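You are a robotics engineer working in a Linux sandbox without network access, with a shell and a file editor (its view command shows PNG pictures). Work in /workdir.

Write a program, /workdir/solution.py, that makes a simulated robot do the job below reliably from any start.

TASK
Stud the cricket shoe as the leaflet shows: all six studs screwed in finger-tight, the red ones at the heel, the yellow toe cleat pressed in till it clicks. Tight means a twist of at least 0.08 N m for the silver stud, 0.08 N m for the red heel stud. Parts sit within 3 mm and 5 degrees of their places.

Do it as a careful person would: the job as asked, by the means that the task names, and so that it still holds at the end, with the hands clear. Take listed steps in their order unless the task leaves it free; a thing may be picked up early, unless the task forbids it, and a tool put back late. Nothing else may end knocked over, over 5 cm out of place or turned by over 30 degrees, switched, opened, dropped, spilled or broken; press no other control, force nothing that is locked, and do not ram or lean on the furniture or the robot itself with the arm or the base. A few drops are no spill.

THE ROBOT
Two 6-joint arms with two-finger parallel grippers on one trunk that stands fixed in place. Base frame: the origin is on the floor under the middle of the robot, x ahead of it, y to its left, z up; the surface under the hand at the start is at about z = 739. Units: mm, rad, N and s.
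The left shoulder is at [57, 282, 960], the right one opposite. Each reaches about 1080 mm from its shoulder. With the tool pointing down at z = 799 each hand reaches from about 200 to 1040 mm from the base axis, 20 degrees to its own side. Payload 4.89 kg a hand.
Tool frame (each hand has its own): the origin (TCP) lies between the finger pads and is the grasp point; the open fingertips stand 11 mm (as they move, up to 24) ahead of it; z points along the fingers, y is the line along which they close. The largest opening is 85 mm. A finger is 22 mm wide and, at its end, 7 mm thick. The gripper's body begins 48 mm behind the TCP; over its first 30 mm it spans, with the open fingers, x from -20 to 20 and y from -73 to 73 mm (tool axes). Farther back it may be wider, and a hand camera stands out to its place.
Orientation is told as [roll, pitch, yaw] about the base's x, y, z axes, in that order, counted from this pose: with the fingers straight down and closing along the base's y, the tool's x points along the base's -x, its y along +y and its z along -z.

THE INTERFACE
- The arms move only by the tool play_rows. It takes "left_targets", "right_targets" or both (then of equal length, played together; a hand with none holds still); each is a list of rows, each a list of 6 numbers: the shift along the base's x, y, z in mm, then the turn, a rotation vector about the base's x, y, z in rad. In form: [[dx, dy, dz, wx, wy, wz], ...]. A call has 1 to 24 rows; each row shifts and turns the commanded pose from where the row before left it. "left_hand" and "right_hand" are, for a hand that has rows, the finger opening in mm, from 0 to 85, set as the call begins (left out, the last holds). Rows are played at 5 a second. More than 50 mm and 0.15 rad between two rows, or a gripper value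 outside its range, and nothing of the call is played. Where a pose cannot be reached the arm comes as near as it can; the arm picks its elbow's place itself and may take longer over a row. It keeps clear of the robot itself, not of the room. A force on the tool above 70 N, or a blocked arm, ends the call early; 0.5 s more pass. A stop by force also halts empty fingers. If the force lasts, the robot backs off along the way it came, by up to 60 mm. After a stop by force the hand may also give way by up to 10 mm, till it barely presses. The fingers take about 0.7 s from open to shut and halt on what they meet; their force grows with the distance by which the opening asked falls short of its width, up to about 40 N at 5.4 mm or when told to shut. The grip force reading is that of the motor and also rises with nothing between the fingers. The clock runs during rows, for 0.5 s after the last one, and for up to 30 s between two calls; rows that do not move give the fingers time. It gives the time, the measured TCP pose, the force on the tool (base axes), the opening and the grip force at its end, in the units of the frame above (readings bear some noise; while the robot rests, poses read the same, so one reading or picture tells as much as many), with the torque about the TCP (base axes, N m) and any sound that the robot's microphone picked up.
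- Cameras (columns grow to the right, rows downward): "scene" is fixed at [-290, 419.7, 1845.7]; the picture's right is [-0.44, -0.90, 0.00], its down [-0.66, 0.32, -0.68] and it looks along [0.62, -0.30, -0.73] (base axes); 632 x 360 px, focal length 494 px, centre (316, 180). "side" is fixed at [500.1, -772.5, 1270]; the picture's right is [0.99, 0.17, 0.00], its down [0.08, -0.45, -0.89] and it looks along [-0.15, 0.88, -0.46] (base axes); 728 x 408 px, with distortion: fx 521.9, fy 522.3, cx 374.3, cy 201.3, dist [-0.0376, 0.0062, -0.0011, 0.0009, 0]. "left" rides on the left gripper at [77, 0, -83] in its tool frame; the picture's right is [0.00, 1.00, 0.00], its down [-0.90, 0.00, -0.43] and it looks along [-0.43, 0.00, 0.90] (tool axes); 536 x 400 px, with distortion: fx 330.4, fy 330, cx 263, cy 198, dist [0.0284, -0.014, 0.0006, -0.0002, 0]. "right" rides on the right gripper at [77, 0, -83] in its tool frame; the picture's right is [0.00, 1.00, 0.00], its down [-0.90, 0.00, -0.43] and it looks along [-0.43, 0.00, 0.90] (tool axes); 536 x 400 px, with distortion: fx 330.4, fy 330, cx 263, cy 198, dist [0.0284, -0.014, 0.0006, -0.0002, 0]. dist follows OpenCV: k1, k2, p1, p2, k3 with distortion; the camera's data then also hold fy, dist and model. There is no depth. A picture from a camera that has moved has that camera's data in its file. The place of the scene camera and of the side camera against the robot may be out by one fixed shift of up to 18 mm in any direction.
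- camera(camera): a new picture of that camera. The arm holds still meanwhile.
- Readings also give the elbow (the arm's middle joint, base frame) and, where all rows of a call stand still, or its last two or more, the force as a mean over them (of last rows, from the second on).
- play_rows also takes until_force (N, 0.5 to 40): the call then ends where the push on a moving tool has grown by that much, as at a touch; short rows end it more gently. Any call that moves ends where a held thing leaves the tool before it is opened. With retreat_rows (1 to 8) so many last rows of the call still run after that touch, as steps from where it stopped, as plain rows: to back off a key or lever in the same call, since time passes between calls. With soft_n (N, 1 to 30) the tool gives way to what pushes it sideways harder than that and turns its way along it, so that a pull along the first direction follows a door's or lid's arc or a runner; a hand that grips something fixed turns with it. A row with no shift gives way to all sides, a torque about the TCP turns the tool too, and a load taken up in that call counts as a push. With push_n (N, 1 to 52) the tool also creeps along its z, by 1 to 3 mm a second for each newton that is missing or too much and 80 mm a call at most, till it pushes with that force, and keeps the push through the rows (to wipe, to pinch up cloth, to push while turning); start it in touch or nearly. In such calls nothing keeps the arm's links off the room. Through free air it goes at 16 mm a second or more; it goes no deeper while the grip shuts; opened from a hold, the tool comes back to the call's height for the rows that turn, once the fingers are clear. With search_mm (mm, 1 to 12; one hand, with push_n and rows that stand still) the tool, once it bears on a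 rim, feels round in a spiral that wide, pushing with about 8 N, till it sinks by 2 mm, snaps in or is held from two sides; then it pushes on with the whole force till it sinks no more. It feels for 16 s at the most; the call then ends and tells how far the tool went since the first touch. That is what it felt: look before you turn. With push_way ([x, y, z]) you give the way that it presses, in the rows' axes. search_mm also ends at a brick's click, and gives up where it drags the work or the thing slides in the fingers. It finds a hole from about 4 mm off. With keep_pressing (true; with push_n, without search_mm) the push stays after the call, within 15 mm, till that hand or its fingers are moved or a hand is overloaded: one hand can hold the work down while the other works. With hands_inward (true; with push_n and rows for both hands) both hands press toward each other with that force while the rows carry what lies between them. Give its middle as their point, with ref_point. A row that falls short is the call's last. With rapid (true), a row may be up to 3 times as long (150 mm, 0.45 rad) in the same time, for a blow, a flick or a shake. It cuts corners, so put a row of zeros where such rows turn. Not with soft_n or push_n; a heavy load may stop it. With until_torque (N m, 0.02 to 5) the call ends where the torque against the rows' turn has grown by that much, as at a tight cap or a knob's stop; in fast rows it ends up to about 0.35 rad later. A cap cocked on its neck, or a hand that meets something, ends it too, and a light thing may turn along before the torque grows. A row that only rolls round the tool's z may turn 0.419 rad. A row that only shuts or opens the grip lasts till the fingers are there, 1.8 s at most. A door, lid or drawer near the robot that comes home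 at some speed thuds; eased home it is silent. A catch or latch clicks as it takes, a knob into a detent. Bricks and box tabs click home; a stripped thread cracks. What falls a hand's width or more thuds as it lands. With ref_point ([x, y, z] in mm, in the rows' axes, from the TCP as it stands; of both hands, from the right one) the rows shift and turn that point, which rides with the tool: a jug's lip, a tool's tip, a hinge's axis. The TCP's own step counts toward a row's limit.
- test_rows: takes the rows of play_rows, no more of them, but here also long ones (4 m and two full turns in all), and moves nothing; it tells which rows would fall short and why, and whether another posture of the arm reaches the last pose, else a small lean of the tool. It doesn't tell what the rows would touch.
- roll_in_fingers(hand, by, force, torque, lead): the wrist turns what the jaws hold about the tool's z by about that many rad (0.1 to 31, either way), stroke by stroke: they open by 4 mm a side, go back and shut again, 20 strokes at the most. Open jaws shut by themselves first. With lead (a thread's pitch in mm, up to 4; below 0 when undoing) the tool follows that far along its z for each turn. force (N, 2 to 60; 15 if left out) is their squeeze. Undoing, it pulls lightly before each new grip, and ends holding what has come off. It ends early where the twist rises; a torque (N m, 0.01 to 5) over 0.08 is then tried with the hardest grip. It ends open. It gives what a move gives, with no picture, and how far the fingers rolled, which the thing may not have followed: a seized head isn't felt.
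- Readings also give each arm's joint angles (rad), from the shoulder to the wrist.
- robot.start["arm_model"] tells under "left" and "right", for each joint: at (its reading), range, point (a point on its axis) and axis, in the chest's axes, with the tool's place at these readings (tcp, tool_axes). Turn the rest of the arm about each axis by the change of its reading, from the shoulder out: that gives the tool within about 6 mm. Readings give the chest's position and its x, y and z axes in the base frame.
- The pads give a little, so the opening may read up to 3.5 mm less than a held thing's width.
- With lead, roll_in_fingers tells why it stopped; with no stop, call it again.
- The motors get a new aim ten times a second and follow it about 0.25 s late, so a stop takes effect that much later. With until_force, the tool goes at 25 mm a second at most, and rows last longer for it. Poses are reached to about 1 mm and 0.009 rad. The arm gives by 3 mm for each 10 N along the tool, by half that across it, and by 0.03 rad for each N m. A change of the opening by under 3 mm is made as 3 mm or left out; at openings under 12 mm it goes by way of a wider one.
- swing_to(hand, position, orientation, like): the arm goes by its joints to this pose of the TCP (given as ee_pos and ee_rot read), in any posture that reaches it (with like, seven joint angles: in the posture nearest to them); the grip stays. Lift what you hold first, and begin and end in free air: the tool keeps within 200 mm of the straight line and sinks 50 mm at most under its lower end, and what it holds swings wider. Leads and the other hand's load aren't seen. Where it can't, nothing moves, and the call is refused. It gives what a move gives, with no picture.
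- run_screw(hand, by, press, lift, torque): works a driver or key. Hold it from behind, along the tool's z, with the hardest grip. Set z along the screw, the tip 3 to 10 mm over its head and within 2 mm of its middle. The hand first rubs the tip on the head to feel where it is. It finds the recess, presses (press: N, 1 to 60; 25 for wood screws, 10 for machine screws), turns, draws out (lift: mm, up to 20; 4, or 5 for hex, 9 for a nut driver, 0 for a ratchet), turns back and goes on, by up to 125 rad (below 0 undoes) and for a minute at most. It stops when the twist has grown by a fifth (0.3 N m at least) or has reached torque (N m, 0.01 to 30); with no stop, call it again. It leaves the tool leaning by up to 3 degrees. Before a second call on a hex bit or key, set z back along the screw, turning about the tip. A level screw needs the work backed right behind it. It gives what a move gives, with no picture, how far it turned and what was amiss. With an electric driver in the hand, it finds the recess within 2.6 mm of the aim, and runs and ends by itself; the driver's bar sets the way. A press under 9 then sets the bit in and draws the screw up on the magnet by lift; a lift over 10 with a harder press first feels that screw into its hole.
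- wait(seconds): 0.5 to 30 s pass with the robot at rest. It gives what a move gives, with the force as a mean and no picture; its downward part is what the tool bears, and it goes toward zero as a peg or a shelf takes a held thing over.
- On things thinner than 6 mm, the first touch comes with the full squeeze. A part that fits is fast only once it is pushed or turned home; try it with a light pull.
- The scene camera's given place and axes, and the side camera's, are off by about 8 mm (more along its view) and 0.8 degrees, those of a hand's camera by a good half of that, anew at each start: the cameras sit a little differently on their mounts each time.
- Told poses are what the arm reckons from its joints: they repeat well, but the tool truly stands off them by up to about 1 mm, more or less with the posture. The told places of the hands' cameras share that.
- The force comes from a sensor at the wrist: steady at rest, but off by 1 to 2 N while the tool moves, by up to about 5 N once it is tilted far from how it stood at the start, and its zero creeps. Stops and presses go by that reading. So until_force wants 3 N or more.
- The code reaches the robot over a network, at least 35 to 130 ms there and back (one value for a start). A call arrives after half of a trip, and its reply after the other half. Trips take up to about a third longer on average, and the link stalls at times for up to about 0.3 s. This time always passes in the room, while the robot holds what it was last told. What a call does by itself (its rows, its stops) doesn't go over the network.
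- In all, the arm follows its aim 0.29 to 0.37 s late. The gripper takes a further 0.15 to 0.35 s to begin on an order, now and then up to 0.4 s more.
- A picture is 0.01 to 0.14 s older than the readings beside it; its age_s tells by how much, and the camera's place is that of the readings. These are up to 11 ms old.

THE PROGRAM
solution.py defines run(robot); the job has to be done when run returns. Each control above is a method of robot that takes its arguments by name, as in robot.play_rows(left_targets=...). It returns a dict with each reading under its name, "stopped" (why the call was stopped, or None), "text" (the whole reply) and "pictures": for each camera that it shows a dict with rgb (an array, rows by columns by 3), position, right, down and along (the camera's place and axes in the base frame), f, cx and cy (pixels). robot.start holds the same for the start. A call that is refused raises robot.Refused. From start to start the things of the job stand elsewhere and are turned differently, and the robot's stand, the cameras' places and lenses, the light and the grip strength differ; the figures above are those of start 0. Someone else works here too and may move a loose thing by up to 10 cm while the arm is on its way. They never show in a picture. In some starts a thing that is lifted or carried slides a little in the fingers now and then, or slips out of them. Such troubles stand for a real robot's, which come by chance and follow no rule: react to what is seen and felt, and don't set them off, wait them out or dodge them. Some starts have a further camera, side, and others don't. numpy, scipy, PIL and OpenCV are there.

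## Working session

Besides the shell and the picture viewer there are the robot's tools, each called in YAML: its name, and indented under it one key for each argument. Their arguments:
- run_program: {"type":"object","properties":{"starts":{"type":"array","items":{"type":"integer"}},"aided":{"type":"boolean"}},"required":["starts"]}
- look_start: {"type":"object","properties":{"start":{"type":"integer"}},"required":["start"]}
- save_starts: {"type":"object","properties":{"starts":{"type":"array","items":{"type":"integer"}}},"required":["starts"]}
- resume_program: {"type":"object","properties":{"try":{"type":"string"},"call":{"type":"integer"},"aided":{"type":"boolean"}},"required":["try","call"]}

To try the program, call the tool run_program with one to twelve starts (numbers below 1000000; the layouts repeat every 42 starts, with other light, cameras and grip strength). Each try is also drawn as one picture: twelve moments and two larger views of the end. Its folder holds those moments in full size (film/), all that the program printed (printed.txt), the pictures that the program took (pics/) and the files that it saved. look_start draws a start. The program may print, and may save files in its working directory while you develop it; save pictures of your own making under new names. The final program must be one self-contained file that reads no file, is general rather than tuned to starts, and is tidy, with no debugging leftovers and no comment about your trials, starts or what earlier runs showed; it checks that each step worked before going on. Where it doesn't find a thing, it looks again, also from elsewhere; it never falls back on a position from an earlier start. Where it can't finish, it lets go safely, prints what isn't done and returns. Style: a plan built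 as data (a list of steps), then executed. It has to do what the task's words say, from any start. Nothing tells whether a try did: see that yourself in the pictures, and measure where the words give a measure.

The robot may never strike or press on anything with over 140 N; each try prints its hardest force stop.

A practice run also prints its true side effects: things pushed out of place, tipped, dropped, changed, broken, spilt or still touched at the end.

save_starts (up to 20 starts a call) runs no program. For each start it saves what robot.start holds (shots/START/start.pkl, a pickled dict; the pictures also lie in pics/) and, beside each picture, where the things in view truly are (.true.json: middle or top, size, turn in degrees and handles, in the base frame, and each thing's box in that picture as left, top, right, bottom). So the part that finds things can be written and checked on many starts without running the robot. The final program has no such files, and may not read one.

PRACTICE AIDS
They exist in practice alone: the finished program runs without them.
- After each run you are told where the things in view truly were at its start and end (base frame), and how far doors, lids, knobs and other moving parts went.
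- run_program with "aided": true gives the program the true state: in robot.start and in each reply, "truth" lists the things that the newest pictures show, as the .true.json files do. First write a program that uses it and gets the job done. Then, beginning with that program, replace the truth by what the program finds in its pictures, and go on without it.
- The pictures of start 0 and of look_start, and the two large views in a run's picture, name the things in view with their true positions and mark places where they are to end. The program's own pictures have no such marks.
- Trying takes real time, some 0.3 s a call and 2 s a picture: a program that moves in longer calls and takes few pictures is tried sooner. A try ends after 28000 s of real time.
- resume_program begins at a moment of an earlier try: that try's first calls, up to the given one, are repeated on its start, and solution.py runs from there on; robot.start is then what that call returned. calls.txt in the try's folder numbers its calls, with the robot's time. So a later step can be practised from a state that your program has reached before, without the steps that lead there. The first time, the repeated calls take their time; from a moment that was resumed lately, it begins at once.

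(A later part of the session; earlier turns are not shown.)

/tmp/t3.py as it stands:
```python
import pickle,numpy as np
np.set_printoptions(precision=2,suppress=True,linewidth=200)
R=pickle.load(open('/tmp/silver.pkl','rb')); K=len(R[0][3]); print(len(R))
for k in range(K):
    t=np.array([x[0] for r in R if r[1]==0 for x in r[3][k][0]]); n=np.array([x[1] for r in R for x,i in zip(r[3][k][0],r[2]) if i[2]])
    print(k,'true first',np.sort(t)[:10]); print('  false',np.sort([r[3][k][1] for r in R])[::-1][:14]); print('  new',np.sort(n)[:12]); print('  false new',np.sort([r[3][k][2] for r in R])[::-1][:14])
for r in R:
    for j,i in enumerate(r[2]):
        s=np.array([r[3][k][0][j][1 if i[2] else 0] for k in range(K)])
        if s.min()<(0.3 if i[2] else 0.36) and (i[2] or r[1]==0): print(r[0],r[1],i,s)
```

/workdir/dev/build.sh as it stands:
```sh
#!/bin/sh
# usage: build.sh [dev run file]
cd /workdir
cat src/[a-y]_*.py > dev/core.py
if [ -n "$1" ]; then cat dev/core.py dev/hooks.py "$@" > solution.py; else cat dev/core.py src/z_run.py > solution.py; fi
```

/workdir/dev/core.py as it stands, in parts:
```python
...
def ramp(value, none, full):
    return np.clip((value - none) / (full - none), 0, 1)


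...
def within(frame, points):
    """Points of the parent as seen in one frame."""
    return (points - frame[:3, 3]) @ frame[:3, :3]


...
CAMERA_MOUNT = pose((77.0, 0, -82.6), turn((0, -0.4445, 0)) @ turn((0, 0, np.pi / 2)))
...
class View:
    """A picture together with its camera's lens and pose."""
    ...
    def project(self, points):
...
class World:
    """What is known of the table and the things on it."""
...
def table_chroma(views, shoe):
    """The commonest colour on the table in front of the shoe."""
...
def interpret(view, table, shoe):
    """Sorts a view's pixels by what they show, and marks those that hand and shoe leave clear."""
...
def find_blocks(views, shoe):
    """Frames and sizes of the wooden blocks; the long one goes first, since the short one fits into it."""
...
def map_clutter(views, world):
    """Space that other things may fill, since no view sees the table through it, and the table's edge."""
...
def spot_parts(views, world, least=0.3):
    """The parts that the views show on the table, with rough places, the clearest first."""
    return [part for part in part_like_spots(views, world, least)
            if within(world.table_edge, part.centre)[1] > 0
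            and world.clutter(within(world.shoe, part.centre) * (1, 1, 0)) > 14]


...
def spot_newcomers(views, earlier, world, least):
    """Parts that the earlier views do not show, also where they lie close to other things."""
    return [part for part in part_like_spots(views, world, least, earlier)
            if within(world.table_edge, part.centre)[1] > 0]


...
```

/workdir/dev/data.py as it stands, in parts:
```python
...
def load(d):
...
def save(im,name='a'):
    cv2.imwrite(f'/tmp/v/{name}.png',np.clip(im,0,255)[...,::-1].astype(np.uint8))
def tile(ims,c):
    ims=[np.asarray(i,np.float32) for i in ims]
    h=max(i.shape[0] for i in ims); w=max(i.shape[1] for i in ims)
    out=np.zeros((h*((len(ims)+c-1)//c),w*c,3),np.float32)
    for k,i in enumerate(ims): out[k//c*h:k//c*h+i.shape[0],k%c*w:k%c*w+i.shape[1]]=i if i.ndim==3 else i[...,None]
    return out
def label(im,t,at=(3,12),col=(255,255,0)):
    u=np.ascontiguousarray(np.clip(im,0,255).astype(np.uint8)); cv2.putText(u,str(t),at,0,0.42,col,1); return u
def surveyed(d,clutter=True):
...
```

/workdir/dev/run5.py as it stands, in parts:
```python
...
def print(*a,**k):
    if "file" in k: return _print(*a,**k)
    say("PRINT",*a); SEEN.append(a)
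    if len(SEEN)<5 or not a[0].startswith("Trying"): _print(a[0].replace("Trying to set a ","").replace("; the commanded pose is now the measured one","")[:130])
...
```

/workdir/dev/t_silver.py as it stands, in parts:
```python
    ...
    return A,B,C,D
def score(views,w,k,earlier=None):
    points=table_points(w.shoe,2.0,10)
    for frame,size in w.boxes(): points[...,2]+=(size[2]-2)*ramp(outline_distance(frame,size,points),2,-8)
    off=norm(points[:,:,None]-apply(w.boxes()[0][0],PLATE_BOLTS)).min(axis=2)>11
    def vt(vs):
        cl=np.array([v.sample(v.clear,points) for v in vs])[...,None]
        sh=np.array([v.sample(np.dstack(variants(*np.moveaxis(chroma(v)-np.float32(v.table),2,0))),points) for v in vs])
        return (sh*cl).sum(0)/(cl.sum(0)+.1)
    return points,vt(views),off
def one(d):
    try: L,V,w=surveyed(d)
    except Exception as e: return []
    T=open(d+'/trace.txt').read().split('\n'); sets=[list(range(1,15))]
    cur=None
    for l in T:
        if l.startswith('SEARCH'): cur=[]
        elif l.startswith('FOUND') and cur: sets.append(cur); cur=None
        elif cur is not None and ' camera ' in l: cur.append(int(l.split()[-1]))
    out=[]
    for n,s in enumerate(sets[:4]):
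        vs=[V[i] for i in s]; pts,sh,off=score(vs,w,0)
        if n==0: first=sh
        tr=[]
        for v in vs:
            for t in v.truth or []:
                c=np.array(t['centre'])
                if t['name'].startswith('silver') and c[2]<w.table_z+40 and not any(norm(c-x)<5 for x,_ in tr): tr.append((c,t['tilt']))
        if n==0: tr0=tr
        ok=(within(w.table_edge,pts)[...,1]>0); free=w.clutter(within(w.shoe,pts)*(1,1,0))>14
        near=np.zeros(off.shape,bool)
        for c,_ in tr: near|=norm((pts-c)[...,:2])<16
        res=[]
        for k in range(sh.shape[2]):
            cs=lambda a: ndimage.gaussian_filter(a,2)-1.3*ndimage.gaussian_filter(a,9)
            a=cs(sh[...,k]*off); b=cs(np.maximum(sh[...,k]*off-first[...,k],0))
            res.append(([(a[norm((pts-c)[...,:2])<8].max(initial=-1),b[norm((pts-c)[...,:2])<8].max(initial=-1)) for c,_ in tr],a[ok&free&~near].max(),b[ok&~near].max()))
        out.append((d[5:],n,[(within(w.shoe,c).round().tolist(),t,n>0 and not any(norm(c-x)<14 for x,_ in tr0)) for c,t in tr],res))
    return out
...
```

run_program:
  starts: [40,41,10007,20011,30013,40019,50023,60029,70039,80021,90053,100057]

```text
start 40: the program ran to its end; ended at 1249 s after 541 calls; force stops 0; side effects: none; picture: runs/040_start40/film.png
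truly, at the start (base frame, mm): silver stud middle [343.0, 196.0, 751.0], turned 127.0 degrees; silver stud middle [276.0, -25.0, 751.0], turned -141.0 degrees; silver stud middle [341.0, -148.0, 751.0], turned 93.0 degrees; silver stud middle [259.0, -193.0, 751.0], turned 126.0 degrees; red heel stud middle [307.0, 71.0, 749.0], turned -63.0 degrees; red heel stud middle [388.0, -159.0, 766.0], turned -61.0 degrees; yellow toe cleat middle [402.0, 57.0, 749.0], turned -144.0 degrees; long air duct middle [567.0, 333.0, 802.0], turned -89.0 degrees; stud leaflet middle [712.0, -64.0, 874.0], turned -85.0 degrees; orange nozzle middle [394.0, 268.0, 785.0], turned -94.0 degrees; orange nozzle middle [441.0, 342.0, 785.0], turned -94.0 degrees; short air duct middle [565.0, 263.0, 774.0], turned -89.0 degrees; long stud block middle [377.0, -140.0, 750.0], turned -61.0 degrees; short stud block middle [419.0, 147.0, 750.0], turned -105.0 degrees; black riser middle [402.0, -363.0, 763.0], turned -88.0 degrees; dark side brush middle [521.0, -401.0, 757.0], turned -92.0 degrees
truly, at the end (base frame, mm): silver stud middle [456.0, -71.0, 917.0], turned -38.0 degrees; silver stud middle [510.0, -121.0, 917.0], turned 19.0 degrees; silver stud middle [456.0, -119.0, 917.0], turned -102.0 degrees; silver stud middle [517.0, -73.0, 917.0], turned -35.0 degrees; red heel stud middle [512.0, 44.0, 920.0], turned -29.0 degrees; red heel stud middle [466.0, 45.0, 920.0], turned 89.0 degrees; yellow toe cleat middle [481.0, -163.0, 917.0], turned 87.0 degrees; charcoal filter middle [354.0, 569.0, 766.0], turned -88.0 degrees; flat tread brush middle [318.0, -501.0, 761.0], turned -94.0 degrees; orange nozzle middle [441.0, 342.0, 785.0], turned -94.0 degrees; boot warmer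 base middle [517.0, 504.0, 769.0], turned -92.0 degrees
The shoe is studded.

start 41: the program ran to its end; ended at 1574 s after 696 calls; force stops 0; side effects: none; picture: runs/040_start41/film.png
truly, at the start (base frame, mm): silver stud middle [382.0, 9.0, 745.0], turned -86.0 degrees; silver stud middle [325.0, -309.0, 744.0], turned 40.0 degrees; silver stud middle [273.0, -231.0, 745.0], turned 108.0 degrees; silver stud middle [293.0, -328.0, 745.0], turned -109.0 degrees; red heel stud middle [336.0, -149.0, 743.0], turned 9.0 degrees; red heel stud middle [245.0, -277.0, 743.0], turned 82.0 degrees; yellow toe cleat middle [373.0, -113.0, 743.0], turned -77.0 degrees; dark side brush middle [513.0, -512.0, 752.0], turned -92.0 degrees; black riser middle [394.0, -473.0, 757.0], turned -88.0 degrees; long stud block middle [417.0, -343.0, 745.0], turned -63.0 degrees; stud leaflet middle [705.0, -175.0, 868.0], turned -89.0 degrees; orange nozzle middle [389.0, 158.0, 780.0], turned -94.0 degrees; short air duct middle [561.0, 152.0, 769.0], turned -89.0 degrees; long air duct middle [563.0, 221.0, 796.0], turned -89.0 degrees
truly, at the end (base frame, mm): silver stud middle [510.0, -184.0, 912.0], turned 73.0 degrees; silver stud middle [450.0, -230.0, 912.0], turned -110.0 degrees; silver stud middle [504.0, -232.0, 912.0], turned -45.0 degrees; silver stud middle [449.0, -182.0, 912.0], turned 135.0 degrees; red heel stud middle [461.0, -65.0, 914.0], turned 87.0 degrees; red heel stud middle [506.0, -67.0, 914.0], turned -158.0 degrees; yellow toe cleat middle [474.0, -274.0, 911.0], turned -150.0 degrees; charcoal filter middle [352.0, 459.0, 761.0], turned -88.0 degrees; black riser middle [394.0, -473.0, 757.0], turned -88.0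 degrees
Trying to set a red stud in the near heel socket: the left hand was stopped: stopped in row 17 (left hand): the held thing left the tool; the commanded pose is now the measured one.
The shoe is studded.

start 10007: the program ran to its end; ended at 1376 s after 639 calls; force stops 0; side effects: none; picture: runs/040_start10007/film.png
truly, at the start (base frame, mm): silver stud middle [368.0, 133.0, 748.0], turned 157.0 degrees; silver stud middle [304.0, -75.0, 748.0], turned 161.0 degrees; silver stud middle [341.0, -128.0, 748.0], turned 176.0 degrees; silver stud middle [326.0, -339.0, 748.0], turned 36.0 degrees; red heel stud middle [339.0, 28.0, 746.0], turned -163.0 degrees; red heel stud middle [435.0, -206.0, 746.0], turned -108.0 degrees; yellow toe cleat middle [441.0, 3.0, 746.0], turned 11.0 degrees; long air duct middle [632.0, 281.0, 799.0], turned -92.0 degrees; orange nozzle middle [507.0, 298.0, 782.0], turned -97.0 degrees; orange nozzle middle [455.0, 227.0, 782.0], turned -97.0 degrees; short air duct middle [626.0, 211.0, 771.0], turned -92.0 degrees; black riser middle [424.0, -403.0, 760.0], turned -91.0 degrees; dark side brush middle [540.0, -449.0, 754.0], turned -95.0 degrees; long stud block middle [361.0, -238.0, 747.0], turned -93.0 degrees; boot warmer base middle [593.0, 455.0, 766.0], turned -95.0 degrees
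truly, at the end (base frame, mm): silver stud middle [547.0, -168.0, 915.0], turned -160.0 degrees; silver stud middle [556.0, -121.0, 915.0], turned -37.0 degrees; silver stud middle [496.0, -115.0, 915.0], turned 20.0 degrees; silver stud middle [493.0, -163.0, 915.0], turned 78.0 degrees; red heel stud middle [513.0, 0.0, 917.0], turned 31.0 degrees; red heel stud middle [559.0, -4.0, 917.0], turned -87.0 degrees; yellow toe cleat middle [515.0, -209.0, 914.0], turned -50.0 degrees; charcoal filter middle [434.0, 530.0, 763.0], turned -91.0 degrees; flat tread brush middle [331.0, -535.0, 758.0], turned -97.0 degrees
Trying to set a silver stud in the far front socket: no silver part is where one was seen.
The shoe is studded.

start 20011: the program ran to its end; ended at 1825 s after 794 calls; force stops 0; side effects: none; picture: runs/040_start20011/film.png
truly, at the start (base frame, mm): silver stud middle [475.0, 79.0, 744.0], turned 157.0 degrees; silver stud middle [310.0, -72.0, 744.0], turned 55.0 degrees; silver stud middle [373.0, -226.0, 744.0], turned -111.0 degrees; silver stud middle [477.0, -223.0, 744.0], turned 180.0 degrees; red heel stud middle [330.0, 35.0, 742.0], turned 20.0 degrees; red heel stud middle [320.0, -199.0, 742.0], turned 29.0 degrees; yellow toe cleat middle [429.0, -6.0, 741.0], turned 122.0 degrees; dark side brush middle [586.0, -442.0, 750.0], turned -89.0 degrees; light switch rocker middle [972.0, -427.0, 1237.0], turned to 7.0 degrees (shut -7.0, open 7.0); black riser middle [465.0, -409.0, 755.0], turned -85.0 degrees; boot brush leaflet middle [814.0, -636.0, 867.0], turned -89.0 degrees; orange nozzle middle [423.0, 220.0, 778.0], turned -91.0 degrees; boot brush base middle [555.0, -642.0, 783.0], turned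 -89.0 degrees; orange nozzle middle [466.0, 296.0, 778.0], turned -91.0 degrees; long air duct middle [593.0, 294.0, 794.0], turned -86.0 degrees
truly, at the end (base frame, mm): silver stud middle [564.0, -114.0, 910.0], turned -40.0 degrees; silver stud middle [560.0, -162.0, 910.0], turned 20.0 degrees; silver stud middle [503.0, -115.0, 910.0], turned 80.0 degrees; silver stud middle [506.0, -163.0, 910.0], turned 17.0 degrees; red heel stud middle [507.0, 2.0, 913.0], turned -150.0 degrees; red heel stud middle [553.0, 3.0, 913.0], turned -26.0 degrees; yellow toe cleat middle [533.0, -206.0, 910.0], turned 112.0 degrees; charcoal filter middle [368.0, 519.0, 759.0], turned -85.0 degrees
truly, parts that move: light switch rocker turns from -7 (shut) to 7 (open) degrees: 7 at the start, 7 to 7 on the way, 7 at the end
Trying to set a silver stud in the far ball socket: the left hand was stopped: stopped in row 7 (left hand): the held thing left the tool; the commanded pose is now the measured one.
Trying to set a silver stud in the far ball socket: the silver part is not seen in front of the fingers.
Trying to set a silver stud in the near front socket: no silver part is where one was seen.
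The shoe is studded.

start 30013: the program ran to its end; ended at 1566 s after 846 calls; force stops 0; side effects: none; picture: runs/040_start30013/film.png
truly, at the start (base frame, mm): silver stud middle [810.0, 147.0, 746.0], turned 21.0 degrees; silver stud middle [836.0, -114.0, 746.0], turned -156.0 degrees; silver stud middle [960.0, -84.0, 746.0], turned 166.0 degrees; silver stud middle [929.0, -208.0, 746.0], turned -86.0 degrees; red heel stud middle [738.0, -3.0, 744.0], turned -133.0 degrees; red heel stud middle [978.0, -137.0, 744.0], turned -173.0 degrees; yellow toe cleat middle [863.0, 60.0, 744.0], turned 103.0 degrees; orange nozzle middle [656.0, 247.0, 780.0], turned -52.0 degrees; orange nozzle middle [642.0, 333.0, 780.0], turned -52.0 degrees; filter hood middle [504.0, 354.0, 747.0], turned -50.0 degrees
truly, at the end (base frame, mm): silver stud middle [928.0, 34.0, 913.0], turned 87.0 degrees; silver stud middle [757.0, -54.0, 746.0], turned -74.0 degrees; silver stud middle [974.0, 73.0, 913.0], turned -150.0 degrees; silver stud middle [1001.0, 33.0, 913.0], turned -83.0 degrees; red heel stud middle [738.0, -3.0, 744.0], turned -133.0 degrees; red heel stud middle [978.0, -137.0, 744.0], turned -173.0 degrees; yellow toe cleat middle [863.0, 60.0, 744.0], turned 103.0 degrees; charcoal filter middle [427.0, 446.0, 761.0], turned -46.0 degrees
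Trying to set a silver stud in the far front socket: no silver part is where one was seen.
Trying to set a silver stud in the near front socket: no loose silver part is to be seen.
Trying to set a silver stud in the near front socket: no loose silver part is to be seen.
Trying to set a silver stud in the near front socket: no loose silver part is to be seen.
Trying to set a silver stud in the near front socket: no loose silver part is to be seen.
Trying to set a silver stud in the near front socket: no loose silver part is to be seen.
Trying to set a silver stud in the near front socket: no loose silver part is to be seen.
Trying to set a silver stud in the near front socket: no loose silver part is to be seen.
Trying to set a silver stud in the near front socket: no loose silver part is to be seen.
Trying to set a silver stud in the near front socket: no loose silver part is to be seen.
Trying to set a silver stud in the near front socket: no loose silver part is to be seen.
Trying to set a silver stud in the near front socket: no loose silver part is to be seen.
Trying to set a silver stud in the near front socket: no loose silver part is to be seen.
Trying to set a silver stud in the near front socket: no hand can get a close view.
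Trying to set a silver stud in the near front socket: no loose silver part is to be seen.
Trying to set a silver stud in the near front socket: no loose silver part is to be seen.
Trying to set a silver stud in the near front socket: no loose silver part is to be seen.
Trying to set a silver stud in the near front socket: no loose silver part is to be seen.
Trying to set a silver stud in the near front socket: no loose silver part is to be seen.
Trying to set a silver stud in the near front socket: no loose silver part is to be seen.
Trying to set a silver stud in the near front socket: no loose silver part is to be seen.
Trying to set a silver stud in the near front socket: no loose silver part is to be seen.
Trying to set a silver stud in the near front socket: no loose silver part is to be seen.
Not done: set a silver stud in the near front socket; tighten the near front stud; inspect the near front stud; set a red stud in the far heel socket; tighten the far heel stud; inspect the far heel stud; set a red stud in the near heel socket; tighten the near heel stud; inspect the near heel stud; set a yellow cleat in the toe socket; press home the toe cleat; inspect the toe cleat

start 40019: the program ran to its end; ended at 2120 s after 1150 calls; force stops 0; side effects: none; picture: runs/040_start40019/film.png
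truly, at the start (base frame, mm): silver stud middle [695.0, 140.0, 750.0], turned -97.0 degrees; silver stud middle [717.0, -139.0, 750.0], turned -59.0 degrees; silver stud middle [682.0, -155.0, 750.0], turned 59.0 degrees; silver stud middle [710.0, -243.0, 750.0], turned -169.0 degrees; red heel stud middle [675.0, 97.0, 748.0], turned 55.0 degrees; red heel stud middle [813.0, -198.0, 748.0], turned 58.0 degrees; yellow toe cleat middle [677.0, -50.0, 748.0], turned -29.0 degrees; orange nozzle middle [775.0, 245.0, 784.0], turned -89.0 degrees; orange nozzle middle [816.0, 322.0, 784.0], turned -89.0 degrees; filter hood middle [718.0, 422.0, 751.0], turned -87.0 degrees; charcoal filter middle [712.0, 542.0, 765.0], turned -83.0 degrees
truly, at the end (base frame, mm): silver stud middle [924.0, -85.0, 916.0], turned 20.0 degrees; silver stud middle [863.0, -88.0, 916.0], turned -107.0 degrees; silver stud middle [921.0, -134.0, 916.0], turned -100.0 degrees; silver stud middle [867.0, -136.0, 916.0], turned 10.0 degrees; red heel stud middle [910.0, 31.0, 919.0], turned 156.0 degrees; red heel stud middle [864.0, 29.0, 919.0], turned -93.0 degrees; yellow toe cleat middle [895.0, -178.0, 916.0], turned 127.0 degrees
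Trying to set a silver stud in the near ball socket: the fingers met something beside the part.
Trying to set a silver stud in the near ball socket: no silver part is where one was seen.
The shoe is studded.

start 50023: the program ran to its end; ended at 1588 s after 717 calls; force stops 0; side effects: none; picture: runs/040_start50023/film.png
truly, at the start (base frame, mm): silver stud middle [301.0, 114.0, 753.0], turned 157.0 degrees; silver stud middle [399.0, -151.0, 753.0], turned 89.0 degrees; silver stud middle [381.0, -201.0, 753.0], turned -53.0 degrees; silver stud middle [352.0, -341.0, 753.0], turned 88.0 degrees; red heel stud middle [251.0, 58.0, 751.0], turned -123.0 degrees; red heel stud middle [359.0, -289.0, 751.0], turned -18.0 degrees; yellow toe cleat middle [254.0, -32.0, 750.0], turned -157.0 degrees; stud leaflet middle [739.0, -203.0, 875.0], turned -100.0 degrees; dark side brush middle [497.0, -450.0, 759.0], turned -92.0 degrees; black riser middle [378.0, -410.0, 764.0], turned -88.0 degrees; orange nozzle middle [378.0, 221.0, 787.0], turned -94.0 degrees; long air duct middle [553.0, 284.0, 803.0], turned -89.0 degrees; short air duct middle [550.0, 214.0, 776.0], turned -89.0 degrees; orange nozzle middle [427.0, 294.0, 787.0], turned -94.0 degrees; boot brush leaflet middle [712.0, -659.0, 875.0], turned -92.0 degrees
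truly, at the end (base frame, mm): silver stud middle [436.0, -167.0, 919.0], turned -49.0 degrees; silver stud middle [436.0, -119.0, 919.0], turned -106.0 degrees; silver stud middle [497.0, -121.0, 919.0], turned 80.0 degrees; silver stud middle [490.0, -169.0, 919.0], turned 135.0 degrees; red heel stud middle [494.0, -4.0, 922.0], turned 90.0 degrees; red heel stud middle [448.0, -2.0, 922.0], turned 93.0 degrees; yellow toe cleat middle [460.0, -211.0, 919.0], turned 125.0 degrees; charcoal filter middle [343.0, 523.0, 768.0], turned -88.0 degrees; black riser middle [378.0, -410.0, 764.0], turned -88.0 degrees; boot warmer base middle [505.0, 456.0, 771.0], turned -92.0 degrees
Trying to set a silver stud in the far front socket: no silver part is where one was seen.
The shoe is studded.

start 60029: the program ran to its end; ended at 1478 s after 651 calls; force stops 0; side effects: none; picture: runs/040_start60029/film.png
truly, at the start (base frame, mm): silver stud middle [368.0, 133.0, 747.0], turned 157.0 degrees; silver stud middle [304.0, -75.0, 747.0], turned 161.0 degrees; silver stud middle [341.0, -128.0, 747.0], turned 176.0 degrees; silver stud middle [326.0, -339.0, 747.0], turned 36.0 degrees; red heel stud middle [339.0, 28.0, 745.0], turned -163.0 degrees; red heel stud middle [436.0, -206.0, 745.0], turned -108.0 degrees; yellow toe cleat middle [441.0, 4.0, 745.0], turned 11.0 degrees; long air duct middle [632.0, 281.0, 798.0], turned -92.0 degrees; orange nozzle middle [506.0, 298.0, 781.0], turned -97.0 degrees; orange nozzle middle [455.0, 227.0, 781.0], turned -97.0 degrees; short air duct middle [626.0, 211.0, 770.0], turned -92.0 degrees; boot warmer base middle [593.0, 455.0, 765.0], turned -95.0 degrees; filter hood middle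 [423.0, 411.0, 748.0], turned -95.0 degrees; dark side brush middle [540.0, -449.0, 753.0], turned -95.0 degrees; boot warmer leaflet middle [846.0, 432.0, 870.0], turned -95.0 degrees; black riser middle [424.0, -403.0, 759.0], turned -91.0 degrees
truly, at the end (base frame, mm): silver stud middle [547.0, -168.0, 914.0], turned -39.0 degrees; silver stud middle [556.0, -121.0, 914.0], turned 17.0 degrees; silver stud middle [496.0, -115.0, 914.0], turned 20.0 degrees; silver stud middle [493.0, -163.0, 914.0], turned 77.0 degrees; red heel stud middle [513.0, 1.0, 916.0], turned 90.0 degrees; red heel stud middle [559.0, -4.0, 916.0], turned 30.0 degrees; yellow toe cleat middle [515.0, -208.0, 913.0], turned 47.0 degrees; flat tread brush middle [332.0, -535.0, 757.0], turned -97.0 degrees
Trying to set a silver stud in the far ball socket: no silver part is where one was seen.
The shoe is studded.

start 70039: the program ran to its end; ended at 1509 s after 711 calls; force stops 0; side effects: none; picture: runs/040_start70039/film.png
truly, at the start (base frame, mm): silver stud middle [775.0, 75.0, 741.0], turned -24.0 degrees; silver stud middle [609.0, -128.0, 741.0], turned 159.0 degrees; silver stud middle [718.0, -194.0, 741.0], turned 121.0 degrees; silver stud middle [609.0, -260.0, 741.0], turned -131.0 degrees; red heel stud middle [619.0, 20.0, 739.0], turned -178.0 degrees; red heel stud middle [693.0, -245.0, 739.0], turned 143.0 degrees; yellow toe cleat middle [751.0, -24.0, 739.0], turned 58.0 degrees; long stud block middle [657.0, -161.0, 740.0], turned -95.0 degrees; orange clamp knob middle [617.0, -378.0, 740.0], turned -95.0 degrees; black riser middle [708.0, -376.0, 753.0], turned -91.0 degrees
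truly, at the end (base frame, mm): silver stud middle [776.0, -136.0, 908.0], turned 132.0 degrees; silver stud middle [830.0, -141.0, 908.0], turned -108.0 degrees; silver stud middle [839.0, -94.0, 908.0], turned -120.0 degrees; silver stud middle [779.0, -88.0, 908.0], turned 14.0 degrees; red heel stud middle [796.0, 28.0, 910.0], turned -136.0 degrees; red heel stud middle [842.0, 24.0, 910.0], turned -107.0 degrees; yellow toe cleat middle [798.0, -181.0, 907.0], turned 142.0 degrees
The shoe is studded.

start 80021: the program ran to its end; ended at 1332 s after 608 calls; force stops 0; side effects: none; picture: runs/040_start80021/film.png
truly, at the start (base frame, mm): silver stud middle [368.0, 133.0, 752.0], turned 157.0 degrees; silver stud middle [304.0, -75.0, 752.0], turned 161.0 degrees; silver stud middle [341.0, -128.0, 752.0], turned 176.0 degrees; silver stud middle [326.0, -339.0, 752.0], turned 36.0 degrees; red heel stud middle [339.0, 28.0, 750.0], turned -163.0 degrees; red heel stud middle [435.0, -206.0, 750.0], turned -108.0 degrees; yellow toe cleat middle [441.0, 3.0, 749.0], turned 11.0 degrees; long air duct middle [632.0, 281.0, 802.0], turned -92.0 degrees; orange nozzle middle [507.0, 298.0, 786.0], turned -97.0 degrees; short air duct middle [626.0, 211.0, 775.0], turned -92.0 degrees; orange nozzle middle [455.0, 227.0, 786.0], turned -97.0 degrees; boot warmer base middle [593.0, 455.0, 770.0], turned -95.0 degrees; boot warmer leaflet middle [846.0, 432.0, 875.0], turned -95.0 degrees; filter hood middle [423.0, 410.0, 752.0], turned -95.0 degrees; long stud block middle [361.0, -238.0, 751.0], turned -93.0 degrees
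truly, at the end (base frame, mm): silver stud middle [547.0, -168.0, 918.0], turned -41.0 degrees; silver stud middle [556.0, -121.0, 918.0], turned -37.0 degrees; silver stud middle [496.0, -115.0, 918.0], turned 20.0 degrees; silver stud middle [493.0, -163.0, 918.0], turned 78.0 degrees; red heel stud middle [513.0, 0.0, 921.0], turned 31.0 degrees; red heel stud middle [559.0, -4.0, 921.0], turned 92.0 degrees; yellow toe cleat middle [515.0, -209.0, 918.0], turned 77.0 degrees; charcoal filter middle [434.0, 530.0, 767.0], turned -91.0 degrees; flat tread brush middle [331.0, -535.0, 762.0], turned -97.0 degrees; black riser middle [424.0, -403.0, 763.0], turned -91.0 degrees
The shoe is studded.

start 90053: the program ran to its end; ended at 1561 s after 844 calls; force stops 0; side effects: none; picture: runs/040_start90053/film.png
truly, at the start (base frame, mm): silver stud middle [729.0, 215.0, 756.0], turned 55.0 degrees; silver stud middle [635.0, -64.0, 756.0], turned -169.0 degrees; silver stud middle [653.0, -196.0, 756.0], turned -87.0 degrees; silver stud middle [642.0, -265.0, 756.0], turned 6.0 degrees; red heel stud middle [666.0, 119.0, 754.0], turned -176.0 degrees; red heel stud middle [610.0, -222.0, 754.0], turned -22.0 degrees; yellow toe cleat middle [778.0, 43.0, 754.0], turned -69.0 degrees
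truly, at the end (base frame, mm): silver stud middle [822.0, -113.0, 923.0], turned -168.0 degrees; silver stud middle [885.0, -71.0, 923.0], turned -8.0 degrees; silver stud middle [825.0, -65.0, 923.0], turned 74.0 degrees; silver stud middle [875.0, -118.0, 923.0], turned 140.0 degrees; red heel stud middle [889.0, 46.0, 925.0], turned 158.0 degrees; red heel stud middle [843.0, 51.0, 925.0], turned -85.0 degrees; yellow toe cleat middle [843.0, -158.0, 922.0], turned -162.0 degrees
The shoe is studded.

start 100057: the program ran to its end; ended at 1375 s after 636 calls; force stops 0; side effects: none; picture: runs/040_start100057/film.png
truly, at the start (base frame, mm): silver stud middle [401.0, 214.0, 744.0], turned 164.0 degrees; silver stud middle [472.0, -27.0, 744.0], turned 49.0 degrees; silver stud middle [358.0, -77.0, 744.0], turned -11.0 degrees; silver stud middle [308.0, -117.0, 744.0], turned 1.0 degrees; red heel stud middle [347.0, 101.0, 742.0], turned -18.0 degrees; red heel stud middle [571.0, -187.0, 745.0], turned 12.0 degrees; yellow toe cleat middle [387.0, -32.0, 742.0], turned -140.0 degrees; orange nozzle middle [468.0, 300.0, 778.0], turned -96.0 degrees; orange nozzle middle [518.0, 372.0, 778.0], turned -96.0 degrees; long air duct middle [644.0, 358.0, 795.0], turned -91.0 degrees; short air duct middle [639.0, 288.0, 767.0], turned -91.0 degrees; stud leaflet middle [740.0, -73.0, 867.0], turned -97.0 degrees; long stud block middle [524.0, -179.0, 743.0], turned -115.0 degrees; black riser middle [452.0, -330.0, 756.0], turned -90.0 degrees
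truly, at the end (base frame, mm): silver stud middle [577.0, -45.0, 911.0], turned -91.0 degrees; silver stud middle [515.0, -89.0, 911.0], turned -157.0 degrees; silver stud middle [517.0, -41.0, 911.0], turned 88.0 degrees; silver stud middle [569.0, -93.0, 911.0], turned -155.0 degrees; red heel stud middle [577.0, 72.0, 913.0], turned 38.0 degrees; red heel stud middle [531.0, 75.0, 913.0], turned -22.0 degrees; yellow toe cleat middle [538.0, -134.0, 910.0], turned 143.0 degrees; flat tread brush middle [362.0, -465.0, 754.0], turned -96.0 degrees
The shoe is studded.
```

```bash
cd /workdir && ls runs/040_start30013/pics | head -5 && ls runs/040_start30013/pics | wc -l && sh dev/build.sh src/z_run.py dev/run5.py; du -sh runs; df -h . | tail -1
```

```text
000_left.json
000_left.png
000_right.json
000_right.png
000_scene.json
260
12G	runs
/dev/vda        252G   16G   66G  19% /
```

run_program:
  starts: [30013,8441]
  aided: true

```text
start 30013: the program ran to its end; ended at 2115 s after 1204 calls; force stops 0; side effects: none; picture: runs/041_start30013/film.png
truly, at the start (base frame, mm): silver stud middle [810.0, 147.0, 746.0], turned 21.0 degrees; silver stud middle [836.0, -114.0, 746.0], turned -156.0 degrees; silver stud middle [960.0, -84.0, 746.0], turned 166.0 degrees; silver stud middle [929.0, -208.0, 746.0], turned -86.0 degrees; red heel stud middle [738.0, -3.0, 744.0], turned -133.0 degrees; red heel stud middle [978.0, -137.0, 744.0], turned -173.0 degrees; yellow toe cleat middle [863.0, 60.0, 744.0], turned 103.0 degrees; orange nozzle middle [656.0, 247.0, 780.0], turned -52.0 degrees; orange nozzle middle [642.0, 333.0, 780.0], turned -52.0 degrees; filter hood middle [504.0, 354.0, 747.0], turned -50.0 degrees
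truly, at the end (base frame, mm): silver stud middle [960.0, -2.0, 913.0], turned 66.0 degrees; silver stud middle [1001.0, 33.0, 913.0], turned -158.0 degrees; silver stud middle [974.0, 73.0, 913.0], turned 152.0 degrees; silver stud middle [928.0, 34.0, 913.0], turned -91.0 degrees; red heel stud middle [858.0, 128.0, 915.0], turned 114.0 degrees; red heel stud middle [893.0, 158.0, 915.0], turned -97.0 degrees; yellow toe cleat middle [1007.0, -18.0, 912.0], turned -117.0 degrees; charcoal filter middle [427.0, 446.0, 761.0], turned -46.0 degrees
The shoe is studded.

start 8441: the program ran to its end; ended at 1397 s after 625 calls; force stops 0; side effects: none; picture: runs/041_start8441/film.png
truly, at the start (base frame, mm): silver stud middle [382.0, 9.0, 742.0], turned -86.0 degrees; silver stud middle [325.0, -309.0, 740.0], turned 40.0 degrees; silver stud middle [273.0, -231.0, 742.0], turned 108.0 degrees; silver stud middle [293.0, -328.0, 742.0], turned -109.0 degrees; red heel stud middle [336.0, -149.0, 740.0], turned 9.0 degrees; red heel stud middle [245.0, -276.0, 740.0], turned 82.0 degrees; yellow toe cleat middle [373.0, -113.0, 740.0], turned -77.0 degrees; black riser middle [395.0, -473.0, 754.0], turned -88.0 degrees; dark side brush middle [513.0, -512.0, 748.0], turned -92.0 degrees; long stud block middle [418.0, -343.0, 741.0], turned -63.0 degrees; orange nozzle middle [389.0, 158.0, 776.0], turned -94.0 degrees; short air duct middle [561.0, 152.0, 765.0], turned -89.0 degrees; orange clamp knob middle [304.0, -480.0, 741.0], turned -92.0 degrees; long air duct middle [563.0, 222.0, 793.0], turned -89.0 degrees; orange nozzle middle [437.0, 231.0, 776.0], turned -94.0 degrees; flat tread brush middle [310.0, -610.0,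 752.0], turned -94.0 degrees
truly, at the end (base frame, mm): silver stud middle [510.0, -184.0, 908.0], turned 72.0 degrees; silver stud middle [450.0, -230.0, 908.0], turned -108.0 degrees; silver stud middle [504.0, -232.0, 908.0], turned -44.0 degrees; silver stud middle [450.0, -182.0, 908.0], turned 134.0 degrees; red heel stud middle [461.0, -65.0, 911.0], turned -36.0 degrees; red heel stud middle [507.0, -67.0, 911.0], turned 145.0 degrees; yellow toe cleat middle [474.0, -274.0, 908.0], turned -20.0 degrees; charcoal filter middle [351.0, 459.0, 757.0], turned -88.0 degrees; black riser middle [395.0, -473.0, 754.0], turned -88.0 degrees
The shoe is studded.
```

```bash
cd /workdir && ls runs/040_start30013/pics | grep png | tr '\n' ' ' | sed 's/\.png//g; s/_left/l/g; s/_right/r/g' | cut -c1-700; echo; cat >> dev/data.py <<'E'
def from_pics(d,cal=None):
    V=[]
    for f in sorted(glob.glob(d+'/pics/*.png'),key=lambda f:int(f.split('/')[-1].split('_')[0])):
        n,side=f.split('/')[-1][:-4].split('_')
        if int(n)==0: continue
        p=json.load(open(f[:-3]+'json')); p['rgb']=cv2.imread(f)[...,::-1]
        v=View(p,None,85.); v.tool=v.told@np.linalg.inv(CAMERA_MOUNT); v.side=side; v.n=int(n)
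        if cal: v.frame=v.told@cal[side][0]
        V.append(v)
    return V
E
cat > /tmp/t2.py <<'E'
import sys; sys.path.insert(0,'/workdir/dev')
from data import *
cal=pickle.load(open('runs/041_start30013/log.pkl','rb'))['cal']
V=from_pics('runs/040_start30013',cal); w=World(); w.shoe=cal['right'][1]
for side in('left','right'):
    t=table_chroma([v for v in V[1:15] if v.side==side],w.shoe)
    for v in V:
        if v.side==side: interpret(v,t,w.shoe)
w.blocks=find_blocks(V[1:15],w.shoe); w.clutter,w.table_edge=map_clutter(V[1:15],w)
c=np.array([757,-54,746.]); print(within(w.shoe,c),'clutter',w.clutter(within(w.shoe,c)*(1,1,0)),'edge',within(w.table_edge,c))
show=lambda P:[(p.kind[0],within(w.shoe,p.centre).round().tolist()) for p in P]
print(show(spot_parts(V[1:15],w)))
high=[i for i,v in enumerate(V) if v.frame[2,3]>1080]; print(high)
s=[V[i] for i in high if i>15][:14]
print(show(spot_parts(s,w,.1))); print(show(spot_newcomers(s,V[1:15],w,.05)))
ims=[]
for i in list(range(1,15))+[i for i in high if i>15][:14]:
    v=V[i]; q=v.project(c)
    if 0<q[0]<536 and 0<q[1]<400: ims.append(label(cv2.resize(cv2.getRectSubPix(v.rgb,(100,100),tuple(map(float,q))),(150,150)),i))
save(tile(ims,8))
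E
python /tmp/t2.py
```

```text
000l 000r 000_scene 000_side 004l 006l 010l 013l 017l 019l 022l 024l 030r 034r 036r 039r 043r 045r 047r 050r 052r 054r 060r 068r 262r 265r 267r 269r 271r 273r 275r 280r 286r 293r 295r 297r 302l 308l 500l 502l 504l 506l 510r 517r 697r 702r 705r 707r 709r 712r 715r 717r 721l 724l 726l 729l 731l 733l 735l 737l 739l 741l 743l 745l 747l 752r 754r 756r 759r 761r 764r 766r 768r 770r 773l 775l 777l 779l 782l 785l 787l 789l 792l 795r 797r 799r 803r 806r 808r 810r 814r 816r 818r 822l 825l 827l 830l 832l 834l 836l 838l 840l 842l 846r 848r 850r 853r 855r 857r 859r 861r 863r 866r 868r 870r 872r 874r 876r 879l 881l 884l 888l 890l 893l 895l 897l 900l 903r 905r 907r 

[ -32.76 -217.19    9.73] clutter 293.93878173828125 edge [151.62  37.26   5.73]
[('y', [-54.0, -62.0, 10.0]), ('r', [170.0, -100.0, 10.0]), ('s', [66.0, -196.0, 10.0]), ('r', [-86.0, -198.0, 10.0]), ('s', [120.0, -80.0, 10.0]), ('s', [198.0, -182.0, 10.0]), ('s', [-154.0, -50.0, 10.0])]
[0, 1, 2, 3, 4, 5, 6, 7, 8, 9, 10, 11, 12, 13, 14, 41, 42, 43, 44, 45, 46, 47, 48, 49, 50, 51, 52, 53, 54, 68, 70, 72, 73, 82, 83, 84, 85, 86, 87, 88, 89, 90, 91, 92, 93, 94, 95, 112, 114, 117]
[('y', [-56.0, -62.0, 10.0]), ('r', [170.0, -100.0, 10.0]), ('r', [-86.0, -198.0, 10.0]), ('s', [-34.0, -220.0, 10.0]), ('s', [-274.0, 258.0, 10.0]), ('s', [-416.0, -242.0, 10.0])]
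[('s', [-34.0, -220.0, 10.0]), ('s', [-434.0, 232.0, 10.0]), ('s', [-380.0, 214.0, 10.0]), ('s', [418.0, 194.0, 10.0])]
```

View /tmp/v/a.png

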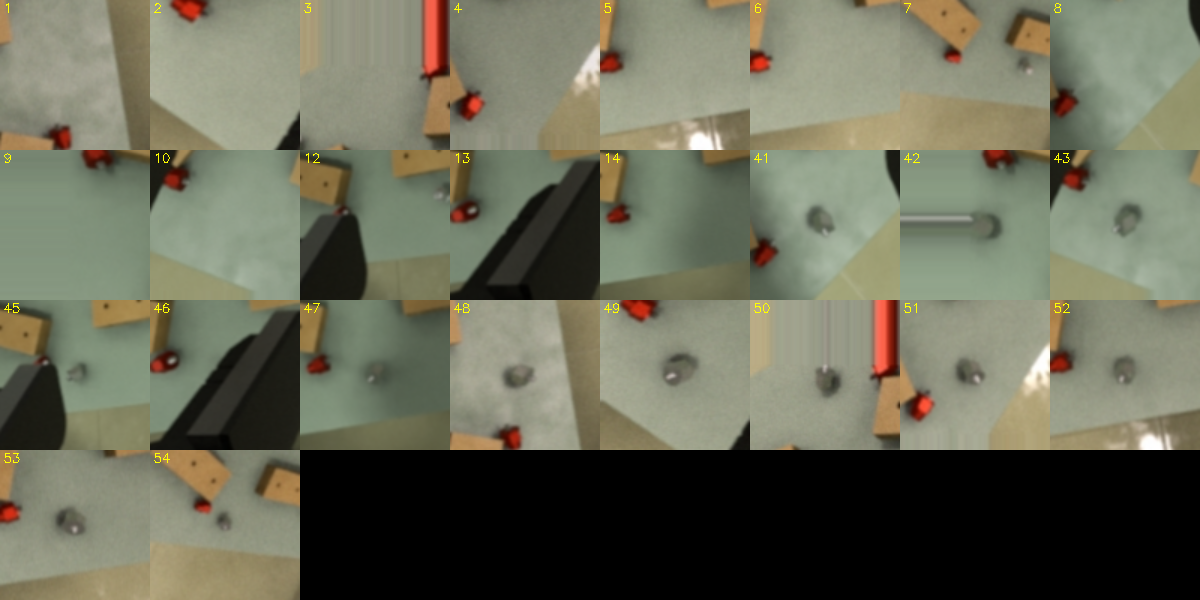

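```bash
cd /workdir && python - <<'E'
s=open('dev/t_silver.py').read()
a=s.index("    A=ramp"); b=s.index("def score")
s=s[:a]+'''    A=ramp(blue+0.6*np.clip(red,0,0.12),0.05,0.12)*band*ramp(light,-0.65,-0.35)
    level=np.uint8(np.clip(light*100+160,0,255)); around=cv2.medianBlur(level,41).astype(np.float32)
    odd=np.abs(level-around)/100
    table=np.float32(ramp(np.hypot(red*1.3,blue),0.09,0.06)*ramp(light,-0.95,-0.8))
    grey=band*ramp(blue,-0.14,-0.08)*ramp(light,-1.3,-1.0)
    lone=ramp(cv2.blur(np.float32(grey),(21,21)),0.85,0.97)
    B=np.maximum(A,ramp(odd,0.15,0.3)*grey*lone)
    C=np.maximum(A,ramp(odd,0.1,0.22)*grey*lone)
    D=np.maximum(A,0.7*ramp(odd,0.1,0.22)*grey*lone)
    return A,B,C,D
'''+s[b:]
s=s.replace('''    try: L,V,w=surveyed(d)
    except Exception as e: return []
    T=open(d+'/trace.txt').read().split('\\n'); sets=[list(range(1,15))]
''','''    sets=[list(range(1,15))]; T=[]
    if d.endswith('040_start30013'):
        cal=pickle.load(open('runs/041_start30013/log.pkl','rb'))['cal']
        V=from_pics(d,cal); w=World(); w.shoe=cal['right'][1]
        for side in('left','right'):
            t=table_chroma([v for v in V[1:15] if v.side==side],w.shoe)
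            for v in V:
                if v.side==side: interpret(v,t,w.shoe); v.table=t
        w.blocks=find_blocks(V[1:15],w.shoe); w.clutter,w.table_edge=map_clutter(V[1:15],w)
        for i,v in enumerate(V): v.truth=[dict(name='silver',centre=c,tilt=0) for c in ([(757,-54,746)] if i>15 else [(810,147,746),(836,-114,746),(960,-84,746),(929,-208,746)])]
        sets.append(list(range(41,55)))
    else:
        try: L,V,w=surveyed(d)
        except Exception as e: return []
        T=open(d+'/trace.txt').read().split('\\n')
''')
open('dev/t_silver.py','w').write(s)
E
time timeout 570 python dev/t_silver.py runs/040_start30013 runs/0{28,34,35,36,37,38,39,41}_* && sed -i 's/0.3 if i\[2\] else 0.36/0.35 if i[2] else 0.4/' /tmp/t3.py && python /tmp/t3.py
```

```text
122
0 true first [0.35 0.39 0.39 0.4  0.41 0.41 0.42 0.42 0.43 0.44]
  false [0.55 0.34 0.28 0.27 0.26 0.25 0.25 0.25 0.25 0.24 0.24 0.24 0.23 0.23]
  new [0.2  0.31 0.32 0.33 0.38 0.41 0.43 0.43 0.45 0.46 0.48 0.49]
  false new [0.46 0.4  0.24 0.22 0.16 0.16 0.15 0.14 0.14 0.13 0.13 0.12 0.12 0.11]
1 true first [0.34 0.36 0.39 0.41 0.41 0.42 0.43 0.44 0.44 0.44]
  false [0.52 0.51 0.51 0.5  0.5  0.49 0.48 0.48 0.47 0.47 0.47 0.47 0.46 0.46]
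  new [0.3  0.31 0.31 0.41 0.43 0.43 0.45 0.46 0.46 0.51 0.53 0.53]
  false new [0.46 0.45 0.41 0.37 0.33 0.31 0.31 0.28 0.27 0.26 0.25 0.23 0.23 0.23]
2 true first [0.34 0.37 0.39 0.42 0.43 0.43 0.44 0.44 0.45 0.45]
  false [0.63 0.63 0.62 0.61 0.59 0.59 0.58 0.58 0.57 0.56 0.56 0.52 0.52 0.52]
  new [0.31 0.34 0.34 0.41 0.43 0.44 0.46 0.46 0.49 0.53 0.53 0.53]
  false new [0.49 0.47 0.42 0.41 0.41 0.37 0.31 0.31 0.29 0.28 0.27 0.27 0.27 0.26]
3 true first [0.35 0.36 0.37 0.39 0.42 0.42 0.43 0.44 0.44 0.44]
  false [0.49 0.44 0.44 0.44 0.43 0.42 0.41 0.41 0.4  0.4  0.39 0.39 0.36 0.36]
  new [0.31 0.32 0.33 0.41 0.41 0.43 0.45 0.46 0.46 0.46 0.47 0.51]
  false new [0.46 0.41 0.32 0.29 0.27 0.26 0.24 0.23 0.22 0.21 0.19 0.19 0.18 0.18]
040_start30013 1 ([-33.0, -217.0, 10.0], 0, True) [0.2  0.6  0.65 0.46]
028_start24 0 ([-239.0, -112.0, 9.0], 0, False) [0.41 0.41 0.47 0.37]
035_start4207 0 ([-208.0, -79.0, 11.0], 0, False) [0.4  0.44 0.49 0.45]
036_start4207 0 ([-208.0, -79.0, 11.0], 0, False) [0.39 0.44 0.48 0.45]
036_start4212 0 ([-266.0, -122.0, 10.0], 0, False) [0.39 0.36 0.34 0.35]
037_start4221 0 ([-263.0, -160.0, 8.0], 99, False) [0.35 0.34 0.37 0.36]
037_start4221 2 ([-34.0, -171.0, 8.0], 99, True) [0.33 0.31 0.34 0.33]
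037_start4221 3 ([-34.0, -171.0, 8.0], 99, True) [0.32 0.3  0.34 0.32]
037_start4221 3 ([84.0, -138.0, 26.0], 99, True) [0.31 0.31 0.31 0.31]
038_start4229 0 ([-253.0, -205.0, 9.0], 0, False) [0.42 0.39 0.39 0.39]
real	3m11.405s
user	5m58.691s
sys	0m10.357s
```

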